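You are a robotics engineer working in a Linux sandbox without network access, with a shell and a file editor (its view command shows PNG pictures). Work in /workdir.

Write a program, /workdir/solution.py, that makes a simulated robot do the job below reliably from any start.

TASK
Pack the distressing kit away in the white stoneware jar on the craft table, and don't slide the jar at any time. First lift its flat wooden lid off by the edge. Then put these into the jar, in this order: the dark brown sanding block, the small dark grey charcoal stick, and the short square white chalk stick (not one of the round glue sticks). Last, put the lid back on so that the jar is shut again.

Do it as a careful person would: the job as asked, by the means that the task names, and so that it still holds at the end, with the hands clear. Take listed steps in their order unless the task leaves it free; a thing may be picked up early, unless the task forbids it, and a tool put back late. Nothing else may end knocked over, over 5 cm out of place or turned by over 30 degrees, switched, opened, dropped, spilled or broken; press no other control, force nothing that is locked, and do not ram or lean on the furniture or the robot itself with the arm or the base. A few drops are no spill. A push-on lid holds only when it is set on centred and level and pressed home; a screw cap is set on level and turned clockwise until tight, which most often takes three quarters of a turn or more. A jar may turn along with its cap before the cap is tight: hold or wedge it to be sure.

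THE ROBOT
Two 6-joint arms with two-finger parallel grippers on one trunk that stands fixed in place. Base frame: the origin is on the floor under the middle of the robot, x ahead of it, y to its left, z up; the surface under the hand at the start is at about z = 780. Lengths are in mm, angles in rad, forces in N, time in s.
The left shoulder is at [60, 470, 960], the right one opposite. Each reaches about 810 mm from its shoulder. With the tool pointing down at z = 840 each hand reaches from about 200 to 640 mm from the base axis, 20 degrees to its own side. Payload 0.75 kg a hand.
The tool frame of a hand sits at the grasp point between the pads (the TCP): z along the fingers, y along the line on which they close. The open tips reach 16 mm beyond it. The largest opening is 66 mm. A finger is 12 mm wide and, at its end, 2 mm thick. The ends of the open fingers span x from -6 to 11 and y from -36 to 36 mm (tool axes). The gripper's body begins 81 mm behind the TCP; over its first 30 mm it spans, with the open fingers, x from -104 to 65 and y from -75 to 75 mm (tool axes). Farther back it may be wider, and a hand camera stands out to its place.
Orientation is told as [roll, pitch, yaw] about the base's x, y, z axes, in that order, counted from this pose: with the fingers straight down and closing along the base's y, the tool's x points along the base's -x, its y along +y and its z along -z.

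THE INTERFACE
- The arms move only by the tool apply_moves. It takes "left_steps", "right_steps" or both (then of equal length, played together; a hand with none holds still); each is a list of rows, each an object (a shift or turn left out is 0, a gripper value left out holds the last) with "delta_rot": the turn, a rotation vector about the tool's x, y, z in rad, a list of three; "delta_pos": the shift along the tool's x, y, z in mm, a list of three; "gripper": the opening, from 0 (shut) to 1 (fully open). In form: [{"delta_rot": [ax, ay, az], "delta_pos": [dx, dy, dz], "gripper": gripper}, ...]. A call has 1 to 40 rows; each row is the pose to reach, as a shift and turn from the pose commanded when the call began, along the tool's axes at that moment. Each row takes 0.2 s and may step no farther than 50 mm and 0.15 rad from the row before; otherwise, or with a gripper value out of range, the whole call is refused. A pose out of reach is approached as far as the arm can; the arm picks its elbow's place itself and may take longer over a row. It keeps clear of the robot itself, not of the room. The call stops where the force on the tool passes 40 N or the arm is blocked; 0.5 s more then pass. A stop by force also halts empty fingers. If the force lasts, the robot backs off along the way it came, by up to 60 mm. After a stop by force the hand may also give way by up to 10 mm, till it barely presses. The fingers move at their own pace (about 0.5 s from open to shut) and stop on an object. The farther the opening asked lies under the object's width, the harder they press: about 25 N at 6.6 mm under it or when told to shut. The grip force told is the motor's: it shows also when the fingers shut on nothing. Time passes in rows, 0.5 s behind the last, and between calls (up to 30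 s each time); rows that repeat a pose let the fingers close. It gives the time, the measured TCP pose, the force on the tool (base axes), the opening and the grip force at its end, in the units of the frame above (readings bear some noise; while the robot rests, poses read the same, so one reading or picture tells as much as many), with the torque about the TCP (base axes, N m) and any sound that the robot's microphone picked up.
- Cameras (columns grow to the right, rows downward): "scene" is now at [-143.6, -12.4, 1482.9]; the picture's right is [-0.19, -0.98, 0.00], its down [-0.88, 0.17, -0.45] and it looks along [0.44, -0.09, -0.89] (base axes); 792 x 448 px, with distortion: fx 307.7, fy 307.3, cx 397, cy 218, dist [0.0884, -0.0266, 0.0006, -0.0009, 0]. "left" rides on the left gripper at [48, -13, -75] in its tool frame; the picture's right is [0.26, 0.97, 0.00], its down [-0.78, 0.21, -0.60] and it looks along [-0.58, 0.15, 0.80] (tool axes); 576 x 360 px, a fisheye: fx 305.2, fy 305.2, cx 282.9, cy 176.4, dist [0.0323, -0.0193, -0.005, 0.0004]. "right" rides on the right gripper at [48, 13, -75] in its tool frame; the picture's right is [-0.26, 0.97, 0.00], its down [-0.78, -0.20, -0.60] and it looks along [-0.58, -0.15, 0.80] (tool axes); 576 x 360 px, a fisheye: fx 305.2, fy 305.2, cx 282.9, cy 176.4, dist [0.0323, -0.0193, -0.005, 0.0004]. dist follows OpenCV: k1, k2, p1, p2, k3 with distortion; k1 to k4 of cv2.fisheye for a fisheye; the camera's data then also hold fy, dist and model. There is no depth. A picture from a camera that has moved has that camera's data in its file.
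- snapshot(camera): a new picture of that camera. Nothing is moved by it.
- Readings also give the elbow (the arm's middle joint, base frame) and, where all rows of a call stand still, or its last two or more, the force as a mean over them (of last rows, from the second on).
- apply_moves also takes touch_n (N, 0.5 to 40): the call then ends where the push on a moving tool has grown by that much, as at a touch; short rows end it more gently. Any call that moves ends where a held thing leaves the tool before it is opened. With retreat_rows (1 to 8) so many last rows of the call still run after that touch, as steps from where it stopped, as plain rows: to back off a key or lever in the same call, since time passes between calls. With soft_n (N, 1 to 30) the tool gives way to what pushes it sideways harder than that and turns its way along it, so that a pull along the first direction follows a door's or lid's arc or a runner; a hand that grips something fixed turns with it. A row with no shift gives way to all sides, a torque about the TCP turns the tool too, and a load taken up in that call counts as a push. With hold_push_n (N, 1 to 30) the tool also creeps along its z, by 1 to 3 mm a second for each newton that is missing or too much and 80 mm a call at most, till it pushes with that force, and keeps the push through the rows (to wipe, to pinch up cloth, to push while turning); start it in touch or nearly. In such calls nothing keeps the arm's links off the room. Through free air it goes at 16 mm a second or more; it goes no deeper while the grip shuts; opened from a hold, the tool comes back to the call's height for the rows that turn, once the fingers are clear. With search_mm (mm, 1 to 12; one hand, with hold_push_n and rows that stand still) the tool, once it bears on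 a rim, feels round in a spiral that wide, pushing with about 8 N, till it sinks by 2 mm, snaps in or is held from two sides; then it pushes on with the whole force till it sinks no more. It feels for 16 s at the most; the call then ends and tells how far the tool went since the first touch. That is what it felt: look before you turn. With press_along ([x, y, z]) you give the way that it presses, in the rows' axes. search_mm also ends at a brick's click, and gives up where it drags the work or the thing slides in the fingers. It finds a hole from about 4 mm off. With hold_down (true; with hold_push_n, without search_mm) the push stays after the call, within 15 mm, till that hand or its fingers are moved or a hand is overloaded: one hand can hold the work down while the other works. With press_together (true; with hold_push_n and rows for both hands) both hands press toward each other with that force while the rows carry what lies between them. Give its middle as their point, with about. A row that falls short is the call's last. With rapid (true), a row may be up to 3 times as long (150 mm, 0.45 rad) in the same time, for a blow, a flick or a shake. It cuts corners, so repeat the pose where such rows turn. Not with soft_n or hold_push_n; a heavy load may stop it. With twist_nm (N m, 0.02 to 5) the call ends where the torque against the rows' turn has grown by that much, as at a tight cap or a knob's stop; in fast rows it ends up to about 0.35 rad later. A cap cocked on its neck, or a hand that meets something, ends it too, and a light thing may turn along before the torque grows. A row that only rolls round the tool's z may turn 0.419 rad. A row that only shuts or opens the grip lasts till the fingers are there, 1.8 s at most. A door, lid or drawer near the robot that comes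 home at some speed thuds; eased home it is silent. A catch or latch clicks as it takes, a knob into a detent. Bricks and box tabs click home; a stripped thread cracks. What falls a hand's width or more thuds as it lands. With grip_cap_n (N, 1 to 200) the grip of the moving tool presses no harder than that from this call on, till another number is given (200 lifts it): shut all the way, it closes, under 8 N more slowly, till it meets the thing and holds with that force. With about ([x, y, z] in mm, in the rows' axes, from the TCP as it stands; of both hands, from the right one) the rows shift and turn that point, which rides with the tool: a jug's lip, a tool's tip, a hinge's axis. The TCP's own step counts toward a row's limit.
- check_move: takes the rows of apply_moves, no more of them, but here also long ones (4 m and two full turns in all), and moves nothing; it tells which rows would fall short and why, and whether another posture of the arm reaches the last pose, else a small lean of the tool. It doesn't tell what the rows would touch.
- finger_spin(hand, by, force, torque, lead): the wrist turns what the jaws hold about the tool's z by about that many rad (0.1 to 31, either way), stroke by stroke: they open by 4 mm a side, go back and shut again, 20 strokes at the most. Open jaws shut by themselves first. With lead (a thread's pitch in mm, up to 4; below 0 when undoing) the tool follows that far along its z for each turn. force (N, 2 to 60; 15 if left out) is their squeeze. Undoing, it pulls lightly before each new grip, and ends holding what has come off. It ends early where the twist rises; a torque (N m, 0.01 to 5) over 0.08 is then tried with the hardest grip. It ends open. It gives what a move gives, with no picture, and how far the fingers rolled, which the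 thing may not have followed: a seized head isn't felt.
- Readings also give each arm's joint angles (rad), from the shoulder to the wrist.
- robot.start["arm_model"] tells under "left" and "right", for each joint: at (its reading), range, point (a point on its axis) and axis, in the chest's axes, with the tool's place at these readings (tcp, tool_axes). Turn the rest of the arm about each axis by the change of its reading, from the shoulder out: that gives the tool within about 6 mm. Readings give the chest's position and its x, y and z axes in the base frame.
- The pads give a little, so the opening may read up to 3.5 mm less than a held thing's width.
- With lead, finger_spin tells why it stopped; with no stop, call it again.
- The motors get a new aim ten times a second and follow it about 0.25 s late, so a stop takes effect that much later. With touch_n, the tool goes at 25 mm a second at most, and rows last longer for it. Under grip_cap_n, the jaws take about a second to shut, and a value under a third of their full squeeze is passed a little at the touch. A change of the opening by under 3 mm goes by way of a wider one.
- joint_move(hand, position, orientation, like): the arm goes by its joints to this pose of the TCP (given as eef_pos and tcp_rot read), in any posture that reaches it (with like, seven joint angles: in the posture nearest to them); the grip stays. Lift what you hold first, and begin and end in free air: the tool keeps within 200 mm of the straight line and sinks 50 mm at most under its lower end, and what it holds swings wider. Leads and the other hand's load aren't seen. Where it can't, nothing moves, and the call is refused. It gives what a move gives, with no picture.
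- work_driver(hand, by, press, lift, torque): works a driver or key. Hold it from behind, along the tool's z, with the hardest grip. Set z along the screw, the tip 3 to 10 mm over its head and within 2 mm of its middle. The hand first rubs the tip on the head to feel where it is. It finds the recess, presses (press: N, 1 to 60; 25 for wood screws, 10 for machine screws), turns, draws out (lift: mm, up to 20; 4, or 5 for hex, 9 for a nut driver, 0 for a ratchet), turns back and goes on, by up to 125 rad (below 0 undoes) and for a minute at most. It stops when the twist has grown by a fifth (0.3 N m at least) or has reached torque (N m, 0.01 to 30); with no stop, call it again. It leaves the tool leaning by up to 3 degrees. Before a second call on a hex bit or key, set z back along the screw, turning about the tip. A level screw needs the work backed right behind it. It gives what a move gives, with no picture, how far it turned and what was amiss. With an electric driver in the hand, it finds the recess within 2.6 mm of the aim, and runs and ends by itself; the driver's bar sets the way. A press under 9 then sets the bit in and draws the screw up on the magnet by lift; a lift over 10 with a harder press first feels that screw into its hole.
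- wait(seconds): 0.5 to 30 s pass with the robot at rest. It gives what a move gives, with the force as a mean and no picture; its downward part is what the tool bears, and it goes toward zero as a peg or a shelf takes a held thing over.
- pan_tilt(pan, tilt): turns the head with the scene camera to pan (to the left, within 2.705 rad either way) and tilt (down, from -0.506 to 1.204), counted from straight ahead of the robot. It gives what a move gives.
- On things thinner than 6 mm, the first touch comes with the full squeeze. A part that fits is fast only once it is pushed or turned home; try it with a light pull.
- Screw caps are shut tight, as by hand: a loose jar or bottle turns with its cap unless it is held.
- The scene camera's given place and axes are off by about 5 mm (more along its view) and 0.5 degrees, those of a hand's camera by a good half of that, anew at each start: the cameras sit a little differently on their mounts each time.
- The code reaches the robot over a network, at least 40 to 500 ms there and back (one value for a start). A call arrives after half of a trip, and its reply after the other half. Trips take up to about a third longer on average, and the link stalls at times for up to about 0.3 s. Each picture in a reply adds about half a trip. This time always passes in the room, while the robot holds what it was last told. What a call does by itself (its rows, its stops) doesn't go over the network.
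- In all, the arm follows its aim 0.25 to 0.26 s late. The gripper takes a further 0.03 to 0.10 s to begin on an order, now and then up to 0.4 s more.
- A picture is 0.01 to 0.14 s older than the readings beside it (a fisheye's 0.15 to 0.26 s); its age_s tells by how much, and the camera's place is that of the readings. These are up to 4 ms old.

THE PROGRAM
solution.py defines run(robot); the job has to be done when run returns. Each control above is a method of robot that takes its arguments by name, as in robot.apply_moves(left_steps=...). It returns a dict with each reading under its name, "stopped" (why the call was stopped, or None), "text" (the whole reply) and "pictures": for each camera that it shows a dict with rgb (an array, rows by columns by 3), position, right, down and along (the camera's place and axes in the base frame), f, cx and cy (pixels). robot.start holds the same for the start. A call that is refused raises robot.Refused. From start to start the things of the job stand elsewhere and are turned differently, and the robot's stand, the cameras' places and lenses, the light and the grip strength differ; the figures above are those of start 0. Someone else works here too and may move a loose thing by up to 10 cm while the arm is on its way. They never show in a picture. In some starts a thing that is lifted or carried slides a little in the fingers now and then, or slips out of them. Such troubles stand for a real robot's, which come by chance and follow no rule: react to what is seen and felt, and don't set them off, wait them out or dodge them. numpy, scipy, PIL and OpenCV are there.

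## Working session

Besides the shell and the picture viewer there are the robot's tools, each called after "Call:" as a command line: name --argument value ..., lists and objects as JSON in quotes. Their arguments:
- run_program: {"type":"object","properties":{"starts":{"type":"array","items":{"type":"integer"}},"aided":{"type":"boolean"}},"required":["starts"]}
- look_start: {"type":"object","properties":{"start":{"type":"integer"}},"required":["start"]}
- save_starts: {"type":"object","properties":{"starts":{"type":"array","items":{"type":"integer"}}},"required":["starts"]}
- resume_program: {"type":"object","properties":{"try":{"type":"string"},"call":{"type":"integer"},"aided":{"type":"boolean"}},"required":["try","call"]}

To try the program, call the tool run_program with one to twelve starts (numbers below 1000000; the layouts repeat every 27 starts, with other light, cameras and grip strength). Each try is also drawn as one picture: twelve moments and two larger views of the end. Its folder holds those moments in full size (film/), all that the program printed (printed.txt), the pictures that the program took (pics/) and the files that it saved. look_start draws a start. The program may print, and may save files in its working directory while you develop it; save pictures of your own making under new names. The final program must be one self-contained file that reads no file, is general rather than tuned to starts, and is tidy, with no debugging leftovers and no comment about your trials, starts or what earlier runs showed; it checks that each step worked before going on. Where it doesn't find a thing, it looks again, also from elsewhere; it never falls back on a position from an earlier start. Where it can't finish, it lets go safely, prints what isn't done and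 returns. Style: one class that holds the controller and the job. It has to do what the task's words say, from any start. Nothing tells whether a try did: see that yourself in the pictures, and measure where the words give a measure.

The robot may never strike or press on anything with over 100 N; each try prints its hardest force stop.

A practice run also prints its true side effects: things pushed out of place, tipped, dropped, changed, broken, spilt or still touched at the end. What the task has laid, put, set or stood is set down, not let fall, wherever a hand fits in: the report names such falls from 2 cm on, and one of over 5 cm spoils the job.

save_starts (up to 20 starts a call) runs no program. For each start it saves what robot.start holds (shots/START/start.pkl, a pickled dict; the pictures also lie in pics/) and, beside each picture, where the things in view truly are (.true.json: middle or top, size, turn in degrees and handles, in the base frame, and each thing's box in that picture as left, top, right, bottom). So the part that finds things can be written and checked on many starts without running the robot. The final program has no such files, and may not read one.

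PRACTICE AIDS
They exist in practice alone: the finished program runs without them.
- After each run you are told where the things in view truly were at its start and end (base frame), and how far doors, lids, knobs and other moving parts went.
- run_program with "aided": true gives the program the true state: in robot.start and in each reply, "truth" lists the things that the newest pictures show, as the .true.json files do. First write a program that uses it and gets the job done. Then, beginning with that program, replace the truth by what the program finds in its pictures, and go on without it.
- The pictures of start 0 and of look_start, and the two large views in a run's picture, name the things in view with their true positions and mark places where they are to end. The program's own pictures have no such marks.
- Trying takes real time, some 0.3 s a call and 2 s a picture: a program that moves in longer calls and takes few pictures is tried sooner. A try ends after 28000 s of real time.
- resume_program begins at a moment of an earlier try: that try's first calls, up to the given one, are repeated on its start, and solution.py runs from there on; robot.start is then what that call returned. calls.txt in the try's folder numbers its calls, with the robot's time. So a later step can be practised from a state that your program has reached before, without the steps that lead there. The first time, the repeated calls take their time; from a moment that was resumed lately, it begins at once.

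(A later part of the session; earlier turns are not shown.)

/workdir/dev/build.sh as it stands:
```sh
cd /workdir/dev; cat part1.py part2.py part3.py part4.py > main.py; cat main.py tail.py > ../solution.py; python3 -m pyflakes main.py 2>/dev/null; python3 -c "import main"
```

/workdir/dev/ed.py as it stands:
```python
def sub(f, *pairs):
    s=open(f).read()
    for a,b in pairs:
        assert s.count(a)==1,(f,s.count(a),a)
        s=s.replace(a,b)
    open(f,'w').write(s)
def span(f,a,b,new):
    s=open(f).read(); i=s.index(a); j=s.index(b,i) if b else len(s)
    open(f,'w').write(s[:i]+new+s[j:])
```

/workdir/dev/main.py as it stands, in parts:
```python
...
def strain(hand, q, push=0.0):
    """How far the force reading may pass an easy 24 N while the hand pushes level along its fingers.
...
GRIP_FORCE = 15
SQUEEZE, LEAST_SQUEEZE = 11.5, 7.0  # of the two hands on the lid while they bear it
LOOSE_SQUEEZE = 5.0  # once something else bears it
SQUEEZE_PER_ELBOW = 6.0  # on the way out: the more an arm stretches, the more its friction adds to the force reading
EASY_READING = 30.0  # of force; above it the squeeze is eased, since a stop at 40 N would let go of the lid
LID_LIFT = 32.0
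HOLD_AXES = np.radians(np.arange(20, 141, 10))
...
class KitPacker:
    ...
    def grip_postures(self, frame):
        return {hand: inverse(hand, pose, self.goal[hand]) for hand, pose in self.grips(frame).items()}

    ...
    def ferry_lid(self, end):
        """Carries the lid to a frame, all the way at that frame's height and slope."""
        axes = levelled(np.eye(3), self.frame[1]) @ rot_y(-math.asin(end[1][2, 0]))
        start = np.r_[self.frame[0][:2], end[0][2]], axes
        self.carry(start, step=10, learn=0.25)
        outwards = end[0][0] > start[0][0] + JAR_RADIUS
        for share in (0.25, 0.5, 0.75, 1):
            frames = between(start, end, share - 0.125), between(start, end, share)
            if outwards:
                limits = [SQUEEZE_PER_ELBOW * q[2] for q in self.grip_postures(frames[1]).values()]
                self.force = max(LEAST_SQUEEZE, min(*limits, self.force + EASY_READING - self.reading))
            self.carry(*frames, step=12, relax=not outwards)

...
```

Call:
resume_program --try "067_start1005" --call 224 --aided true

```text
start 1005: the program ran to its end; ended at 694 s after 78 calls; force stops 1, the hardest at 40 N; side effects: none; picture: runs/069_start1005/film.png
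truly, at the start (base frame, mm): stoneware jar middle [478.0, 55.0, 841.0], turned -18.0 degrees; sanding block middle [362.0, -51.0, 792.0], turned -179.0 degrees; charcoal stick middle [635.0, -79.0, 783.0], turned 63.0 degrees; square chalk stick middle [334.0, 34.0, 785.0], turned 98.0 degrees; lid middle [478.0, 55.0, 906.0], turned -18.0 degrees; dried paint chip middle [358.0, 162.0, 781.0], turned -90.0 degrees; stained wooden star middle [518.0, 245.0, 783.0], turned -90.0 degrees; red wooden star middle [538.0, 176.0, 783.0], turned -65.0 degrees; burlap strip middle [480.0, 350.0, 781.0]; sandpaper middle [512.0, -155.0, 781.0]; cream wooden star middle [597.0, 232.0, 783.0], turned -40.0 degrees; plastic wrapper middle [602.0, 47.0, 781.0]; gingham ribbon middle [480.0, 440.0, 780.0]
truly, at the end (base frame, mm): stoneware jar middle [480.0, 55.0, 841.0], turned -16.0 degrees; lid middle [453.0, 57.0, 916.0], turned -7.0 degrees; red wooden star middle [538.0, 176.0, 783.0], turned -65.0 degrees; dried paint chip middle [358.0, 162.0, 781.0], turned -90.0 degrees; old brown brush middle [611.0, -13.0, 784.0], turned 2.0 degrees; stained wooden star middle [518.0, 245.0, 783.0], turned -90.0 degrees; sandpaper middle [512.0, -155.0, 781.0]; plastic wrapper middle [602.0, 47.0, 781.0]; cream wooden star middle [597.0, 232.0, 783.0], turned -40.0 degrees; burlap strip middle [480.0, 350.0, 781.0]; palette dish middle [704.0, 43.0, 789.0], turned -90.0 degrees; lime lid middle [722.0, -169.0, 914.0], turned -90.0 degrees; rinse jar middle [722.0, -169.0, 849.0], turned -90.0 degrees; gingham ribbon middle [480.0, 440.0, 780.0]; wicker basket with handle middle [447.0, -426.0, 857.0], turned -73.0 degrees
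truly, parts that move: glue gun trigger slides from 0 (shut) to 11 (open) mm: -0 at the start, -0 to -0 on the way, -0 at the end
11 12 model 29 30  | z -3.7 -> -3.4 F 29 34 | z -4.2 -> -3.3 F 30 37 | z -4.6 -> -3.8 F 30 36
9 12 model 28 28  | z -4.9 -> -5.2 F 28 34 | z -4.8 -> -5.2 F 30 33 | z -5.4 -> -5.5 F 28 31
7 4 model 27 26  | z -5.5 -> -6.3 F 26 28 | z -7.9 -> -8.7 F 27 29 | z -8.4 -> -9.1 F 26 23
7 12 model 27 26  | z -9.3 -> -9.1 F 27 30 | z -9.6 -> -9.1 F 28 28
13 12 model 31 32  | z -9.9 -> -9.5 F 30 40 | z -9.6 -> -9.8 F 31 38
   STOP 300 stopped in row 10 (right hand): the force on the tool passed its limit at 40 N (the readings are from after the stop); the commanded pose is now the measured one
15 12  a move was cut short (stopped in row 10 (right hand): the force on the tool passed its limit at 40 N (the readings are from after the stop); the commanded pose is now the measured one)
```

```bash
cd /workdir/dev; cat > ed7.py <<'EOF'
from ed import *
span('part3.py',"SQUEEZE, LEAST_SQUEEZE = ","LID_LIFT = ","""SQUEEZE, LEAST_SQUEEZE = 11.5, 8.0  # of the two hands on the lid while they bear it
LOOSE_SQUEEZE = 5.0  # once something else bears it
SAFE_STRAIN, SAFE_READING = 5.0, 33.0  # above them the squeeze is eased, since a stop at 40 N would let go of the lid
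""")
sub('part4.py',('''        """Carries the lid to a frame, all the way at that frame's height and slope."""
''','''        """Carries the lid to a frame, all the way at that frame's height and slope.

        While the arms stretch outwards, their friction adds to the squeeze in the force reading.
        """
'''),
("""                limits = [SQUEEZE_PER_ELBOW * q[2] for q in self.grip_postures(frames[1]).values()]
                self.force = max(LEAST_SQUEEZE, min(*limits, self.force + EASY_READING - self.reading))
""","""                strains = [strain(hand, q, SQUEEZE) for hand, q in self.grip_postures(frames[1]).items()]
                limit = min(SQUEEZE + SAFE_STRAIN - max(strains), self.force + SAFE_READING - self.reading)
                self.force = np.clip(limit, LEAST_SQUEEZE, SQUEEZE)
"""))
EOF
python3 ed7.py; sh build.sh; awk 'length>120' main.py; grep -n "EASY_READING\|PER_ELBOW" main.py
```

```text
(no output)
```

Call:
run_program --starts '[1005,256,248]' --aided true

```text
start 1005: the program ran to its end; ended at 520 s after 244 calls; force stops 0; side effects: none; picture: runs/070_start1005/film.png
truly, at the start (base frame, mm): stoneware jar middle [478.0, 55.0, 841.0], turned -18.0 degrees; sanding block middle [362.0, -51.0, 792.0], turned -179.0 degrees; charcoal stick middle [635.0, -79.0, 783.0], turned 63.0 degrees; square chalk stick middle [334.0, 34.0, 785.0], turned 98.0 degrees; lid middle [478.0, 55.0, 906.0], turned -18.0 degrees; dried paint chip middle [358.0, 162.0, 781.0], turned -90.0 degrees; stained wooden star middle [518.0, 245.0, 783.0], turned -90.0 degrees; red wooden star middle [538.0, 176.0, 783.0], turned -65.0 degrees; burlap strip middle [480.0, 350.0, 781.0]; sandpaper middle [512.0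, -155.0, 781.0]; cream wooden star middle [597.0, 232.0, 783.0], turned -40.0 degrees; plastic wrapper middle [602.0, 47.0, 781.0]; gingham ribbon middle [480.0, 440.0, 780.0]
truly, at the end (base frame, mm): stoneware jar middle [482.0, 56.0, 841.0], turned -14.0 degrees; wicker basket with handle middle [447.0, -426.0, 857.0], turned -73.0 degrees; gingham ribbon middle [480.0, 440.0, 780.0]; burlap strip middle [480.0, 350.0, 781.0]; dried paint chip middle [358.0, 162.0, 781.0], turned -90.0 degrees; stained wooden star middle [518.0, 245.0, 783.0], turned -90.0 degrees; glue gun trigger middle [418.0, -686.0, 796.0], slid to -0.0 (shut 0.0, open 11.0); lid middle [482.0, 56.0, 906.0], turned -5.0 degrees
truly, parts that move: glue gun trigger slides from 0 (shut) to 11 (open) mm: -0 at the start, -0 to -0 on the way, -0 at the end; glue gun switch slides from 0 (shut) to 7 (open) mm: 0 at the start, 0 to 0 on the way, 0 at the end
    60 heard: pop
    232 heard: snap
The kit is packed and the jar is shut.

start 256: the program ran to its end; ended at 576 s after 246 calls; force stops 2, the hardest at 40 N; side effects: none; picture: runs/070_start256/film.png
truly, at the start (base frame, mm): stoneware jar middle [430.0, 140.0, 841.0], turned -90.0 degrees; sanding block middle [393.0, 34.0, 792.0], turned -10.0 degrees; charcoal stick middle [598.0, -47.0, 783.0], turned -174.0 degrees; square chalk stick middle [304.0, 134.0, 785.0], turned -44.0 degrees; lid middle [430.0, 140.0, 906.0], turned -90.0 degrees; dried paint chip middle [308.0, 262.0, 781.0], turned -90.0 degrees; red wooden star middle [488.0, 276.0, 783.0], turned -65.0 degrees; stained wooden star middle [468.0, 345.0, 783.0], turned -90.0 degrees; sandpaper middle [462.0, -55.0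, 781.0]; burlap strip middle [430.0, 450.0, 781.0]; wicker basket with handle middle [397.0, -326.0, 857.0], turned -73.0 degrees; cream wooden star middle [547.0, 332.0, 783.0], turned -40.0 degrees; plastic wrapper middle [552.0, 147.0, 781.0]; old brown brush middle [561.0, 87.0, 784.0], turned 2.0 degrees; lime lid middle [672.0, -69.0, 914.0], turned -90.0 degrees; gingham ribbon middle [430.0, 540.0, 780.0]
truly, at the end (base frame, mm): stoneware jar middle [431.0, 140.0, 841.0], turned -89.0 degrees; sanding block middle [393.0, 34.0, 792.0], turned -10.0 degrees; charcoal stick middle [598.0, -47.0, 783.0], turned -174.0 degrees; square chalk stick middle [304.0, 134.0, 785.0], turned -44.0 degrees; wicker basket with handle middle [397.0, -326.0, 857.0], turned -73.0 degrees; glue gun switch middle [324.0, -552.0, 812.0], slid to 0.0 (shut 0.0, open 7.0); dried paint chip middle [308.0, 262.0, 781.0], turned -90.0 degrees; burlap strip middle [430.0, 450.0, 781.0]; glue gun trigger middle [368.0, -586.0, 796.0], slid to -0.0 (shut 0.0, open 11.0); stained wooden star middle [468.0, 345.0, 783.0], turned -90.0 degrees; glue gun middle [379.0, -592.0, 796.0], turned -90.0 degrees; gingham ribbon middle [430.0, 540.0, 780.0]; red wooden star middle [488.0, 276.0, 783.0], turned -65.0 degrees; loaded glue stick middle [268.0, -669.0, 797.0], slid to 0.0 (shut 0.0, open 90.0); lid middle [337.0, 103.0, 822.0], turned -86.0 degrees; cream wooden star middle [547.0, 332.0, 783.0], turned -40.0 degrees
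truly, parts that move: glue gun trigger slides from 0 (shut) to 11 (open) mm: -0 at the start, -0 to -0 on the way, -0 at the end; loaded glue stick slides from 0 (shut) to 90 (open) mm: 0 at the start, 0 to 0 on the way, 0 at the end; glue gun switch slides from 0 (shut) to 7 (open) mm: 0 at the start, 0 to 0 on the way, 0 at the end; mister button slides from 0 (shut) to 4 (open) mm: -0 at the start, -0 to -0 on the way, -0 at the end
    60 heard: pop
   STOP 76 stopped in row 8 (right hand): the force on the tool passed its limit at 40 N (the readings are from after the stop); the commanded pose is now the measured one
Trying again: a move was cut short (stopped in row 8 (right hand): the force on the tool passed its limit at 40 N (the readings are from after the stop); the commanded pose is now the measured one).
   STOP 152 stopped in row 3 (left hand): the force on the tool passed its limit at 40 N (the readings are from after the stop); the commanded pose is now the measured one
Trying again: a move was cut short (stopped in row 3 (left hand): the force on the tool passed its limit at 40 N (the readings are from after the stop); the commanded pose is now the measured one).
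Stopped: the lid was not found. Not done: take the lid off, put the sanding block in, put the charcoal stick in, put the chalk stick in, put the lid back on, take the hands away.

start 248: the program ran to its end; ended at 595 s after 283 calls; force stops 1, the hardest at 40 N; side effects: none; picture: runs/070_start248/film.png
truly, at the start (base frame, mm): stoneware jar middle [410.0, 133.0, 841.0], turned 143.0 degrees; sanding block middle [311.0, -12.0, 792.0], turned -61.0 degrees; charcoal stick middle [524.0, 5.0, 783.0], turned 169.0 degrees; square chalk stick middle [281.0, 138.0, 785.0], turned 33.0 degrees; lid middle [410.0, 133.0, 906.0], turned 143.0 degrees; dried paint chip middle [308.0, 262.0, 781.0], turned -90.0 degrees; sandpaper middle [462.0, -55.0, 781.0]; red wooden star middle [488.0, 276.0, 783.0], turned -65.0 degrees; wicker basket with handle middle [397.0, -326.0, 857.0], turned -73.0 degrees; stained wooden star middle [468.0, 345.0, 783.0], turned -90.0 degrees; plastic wrapper middle [552.0, 147.0, 781.0]; old brown brush middle [561.0, 87.0, 784.0], turned 2.0 degrees; cream wooden star middle [547.0, 332.0, 783.0], turned -40.0 degrees; burlap strip middle [430.0, 450.0, 781.0]; lime lid middle [672.0, -69.0, 914.0], turned -90.0 degrees
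truly, at the end (base frame, mm): stoneware jar middle [411.0, 133.0, 841.0], turned 144.0 degrees; wicker basket with handle middle [397.0, -326.0, 857.0], turned -73.0 degrees; glue gun switch middle [324.0, -552.0, 812.0], slid to 0.0 (shut 0.0, open 7.0); dried paint chip middle [308.0, 262.0, 781.0], turned -90.0 degrees; lid middle [411.0, 133.0, 906.0], turned 151.0 degrees; burlap strip middle [430.0, 450.0, 781.0]; glue gun trigger middle [368.0, -586.0, 796.0], slid to -0.0 (shut 0.0, open 11.0); stained wooden star middle [468.0, 345.0, 783.0], turned -90.0 degrees; glue gun middle [379.0, -592.0, 796.0], turned -90.0 degrees; gingham ribbon middle [430.0, 540.0, 780.0]; red wooden star middle [488.0, 276.0, 783.0], turned -65.0 degrees; loaded glue stick middle [268.0, -669.0, 797.0], slid to 0.0 (shut 0.0, open 90.0); cream wooden star middle [547.0, 332.0, 783.0], turned -40.0 degrees; heat tool switch middle [409.0, -739.0, 832.0], slid to 0.0 (shut 0.0, open 8.0)
truly, parts that move: glue gun trigger slides from 0 (shut) to 11 (open) mm: -0 at the start, -0 to -0 on the way, -0 at the end; loaded glue stick slides from 0 (shut) to 90 (open) mm: 0 at the start, 0 to 0 on the way, 0 at the end; glue gun switch slides from 0 (shut) to 7 (open) mm: 0 at the start, 0 to 0 on the way, 0 at the end; heat tool switch slides from 0 (shut) to 8 (open) mm: 0 at the start, 0 to 0 on the way, 0 at the end
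    59 heard: pop
   STOP 213 stopped in row 5 (right hand): the force on the tool passed its limit at 40 N (the readings are from after the stop); the commanded pose is now the measured one
Trying again: a move was cut short (stopped in row 5 (right hand): the force on the tool passed its limit at 40 N (the readings are from after the stop); the commanded pose is now the measured one).
    272 heard: snap
The kit is packed and the jar is shut.
```

```bash
cd /workdir; sh dev/lt.sh 070_start256 66 80; echo; sh dev/lt.sh 070_start248 203 216; cat dev/lt.sh
```

```text
66 | l [447.5 181.7 912 ] m[1.5 1.9 -0 ] F17 | r [417.8 94.5 919.6] m[1.2 1.6 4.9] F17 sq 11.5 gap -1 [-0.6 2.9 -3.8] 3 [431 140]
67 | l [447.5 181.8 912.4] m[1.4 1.9 -1.7] F18 | r [417.8 94.5 920.4] m[1.4 1.8 3.8] F8 sq 11.5 gap -1 [-1.7 2.8 -3.4] 3 [431 140]
68 | l [447.4 181.8 912.7] m[1.2 1.8 -1.4] F22 | r [417.7 94.6 920.7] m[1.3 1.9 4.1] F12 sq 11.5 gap -1.1 [-0.5 2.8 -3.7] 3 [431 140]
69 | l [447.2 181.7 916.1] m[1 1.7 2 ] F19 | r [417.4 94.5 920.8] m[0.9 1.7 4.2] F13 sq 11.5 gap -1 [-1.3 2.9 -3.5] 1 [431 140]
70 | l [447.3 181.7 919.2] m[1.2 1.7 2.6] F17 | r [417.8 94.2 921.3] m[1.4 1.5 2.1] F5 sq 11.5 gap -0.9 [-0.6 3  -3.2] 1 [431 140]
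71 | l [447 180.7 921.6] m[0.9 0.6 2 ] F17 | r [417.5 93.5 930.5] m[1 0.9 8.4] F20 sq 11.5 gap -1.1 [-1.2 2.9 -3 ] 4 [431 140]
72 | l [446.8 181.4 921.3] m[0.7 1.4 -1.3] F18 | r [417.2 95 933.9] m[0.6 2.2 8.8] F31 sq 11.5 gap -1.4 [-1  2.8 -3.6] 6 [431 140]
73 | l [446.7 182.1 920.8] m[0.6 2.6 -1.8] F21 | r [417.6 95.4 934.8] m[1.2 2.2 9.6] F26 sq 11.5 gap -1.4 [-1.2 3.2 -3.8] 6 [431 140]
74 | l [446.4 182.2 920.9] m[0.5 2.4 -1.7] F18 | r [417.3 95.4 934.8] m[0.6 2.4 9.7] F23 sq 11.5 gap -1.3 [-0.9 3.2 -2.9] 6 [431 140]
75 | l [445.6 178.3 946.2] m[-0.2 -1.4 5.6] F18 | r [416.3 91.9 937.8] m[-0.5 -1 -5.3] F36 sq 11.5 gap -1.5 [-0.9 3.9 -4 ] 8 [431 140]
78 | l [406 149.1 960.6] m[-0 0 -0] F3 | r [372.9 79.8 900.8] m[0 0 0] F3 sq 0 gap -8.9 [-1.5 12.5 -14.7] 0 [431 140]
79 | l [368.2 134.7 950.9] m[-5.1 -6.5 10.3] F4 | r [324 65.4 944.4] m[-2.1 2.2 1.2] F11 sq 0 gap -6 [41.9 26.9 -31.6] 0 [431 140]
80 | l [368 135.1 950.3] m[-5.4 -6.2 9.7] F5 | r [323.4 65.4 945.5] m[-2.7 2.1 2.4] F11 sq 0 gap -5.7 [42.3 26.8 -31.9] 0 [431 140]

203 | l [285.7 103.8 952.7] m[-0.7 0.5 -0.8] F23 | r [226.1 35.5 933.4] m[1 0.1 -1.7] F34 sq 11.5 gap -0.8 [3.1 -1.6 -2 ] 12 [411 133]
204 | l [359.7 141.2 951.9] m[0.6 0.6 -1.5] F21 | r [307.2 67 931.2] m[1.6 -0.2 -3.9] F41 sq 10.9 gap -0.5 [3.5 -1.1 -1.6] 12 [411 133]
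205 | l [434.6 179.6 952.3] m[2.6 1.7 -1.1] F23 | r [388.6 99.4 934.8] m[2.7 0.4 -0.2] F38 sq 8 gap -0 [3.4 -1.5 -0.6] 10 [411 133]
206 | l [434.8 181.5 946.9] m[2.9 3.1 -0.6] F16 | r [388.4 100.9 934.8] m[2.5 2.5 5.8] F6 sq 11.5 gap -0.2 [3.4 -1.2 -1.9] 7 [411 133]
207 | l [435.1 181.8 941.3] m[3.2 3.5 -0.2] F22 | r [389.3 101.1 932.1] m[3.3 2.5 9.1] F6 sq 11.5 gap -0.6 [2.8 -1.4 -1.7] 5 [411 133]
208 | l [434.5 183.6 931.8] m[3.3 5.9 -3.5] F20 | r [388.7 102.1 927.8] m[2.5 3.8 10.7] F12 sq 11.5 gap -0.7 [3.4 -1.8 -1.8] 1 [411 133]
209 | l [433.9 182.1 927.4] m[3.2 4.9 -3.5] F18 | r [387.9 100.2 923.3] m[1.7 2.4 10.7] F26 sq 11.5 gap -0.4 [3.1 -2.2 -1.3] 2 [411 133]
210 | l [430.4 174.2 925.5] m[0.9 -1.1 -1.5] F10 | r [384.5 93.5 908.7] m[-0.1 -1.7 -1.8] F27 sq 5 gap 0.1 [3.5 -1.8 -1.1] 10 [411 133]
211 | l [428.8 173.3 922.8] m[0.1 -0.3 -0.9] F9 | r [383.2 92.4 906.7] m[-0.2 -0.8 -3.2] F16 sq 5 gap -0 [4  -1.9 -0.8] 8 [411 133]
212 | l [429.5 173.7 921.7] m[0.5 -0.6 2.3] F9 | r [383.7 92.6 906.3] m[0.1 -0.8 -3 ] F13 sq 5 gap -0 [3.4 -1.1 -1 ] 8 [411 133]
215 | l [432.4 178 920 ] m[0 0 0.1] F1 | r [385.9 95.3 906 ] m[0 0 0] F6 sq 0 gap 0.5 [2.9 -1.7 0 ] 7 [411 133]
216 | l [431.5 173.6 920.4] m[2 -1.5 5.8] F11 | r [384.4 92.6 905.9] m[0.4 -1.4 -2.3] F14 sq 0 gap 0 [3.1 -1.1 -2.1] 5 [411 133]
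awk '/^ *[0-9]+ +[0-9]+ .*carry\/move/ {line=$0; next} / sq [0-9]/ {sub(/^ *[0-9]+ +[0-9]+ +/,""); print line " " $0}' /workdir/runs/$1/trace.txt | awk -v a=$2 -v b=$3 '$1>=a && $1<=b' | sed -E 's/^ *([0-9]+) +[0-9]+ [^|]*/\1 /; s/ w6[56][0-9.]*//g; s/ b-?[0-9.]+//g; s/\. /  /g; s/\.\]/]/g; s/ +/ /g; s/\[ /[/g; s/miss /m/g; s/\(array\(//; s/\)//g; s/,//g; s/\.0//g; s/ e[0-9.]+//g'
```

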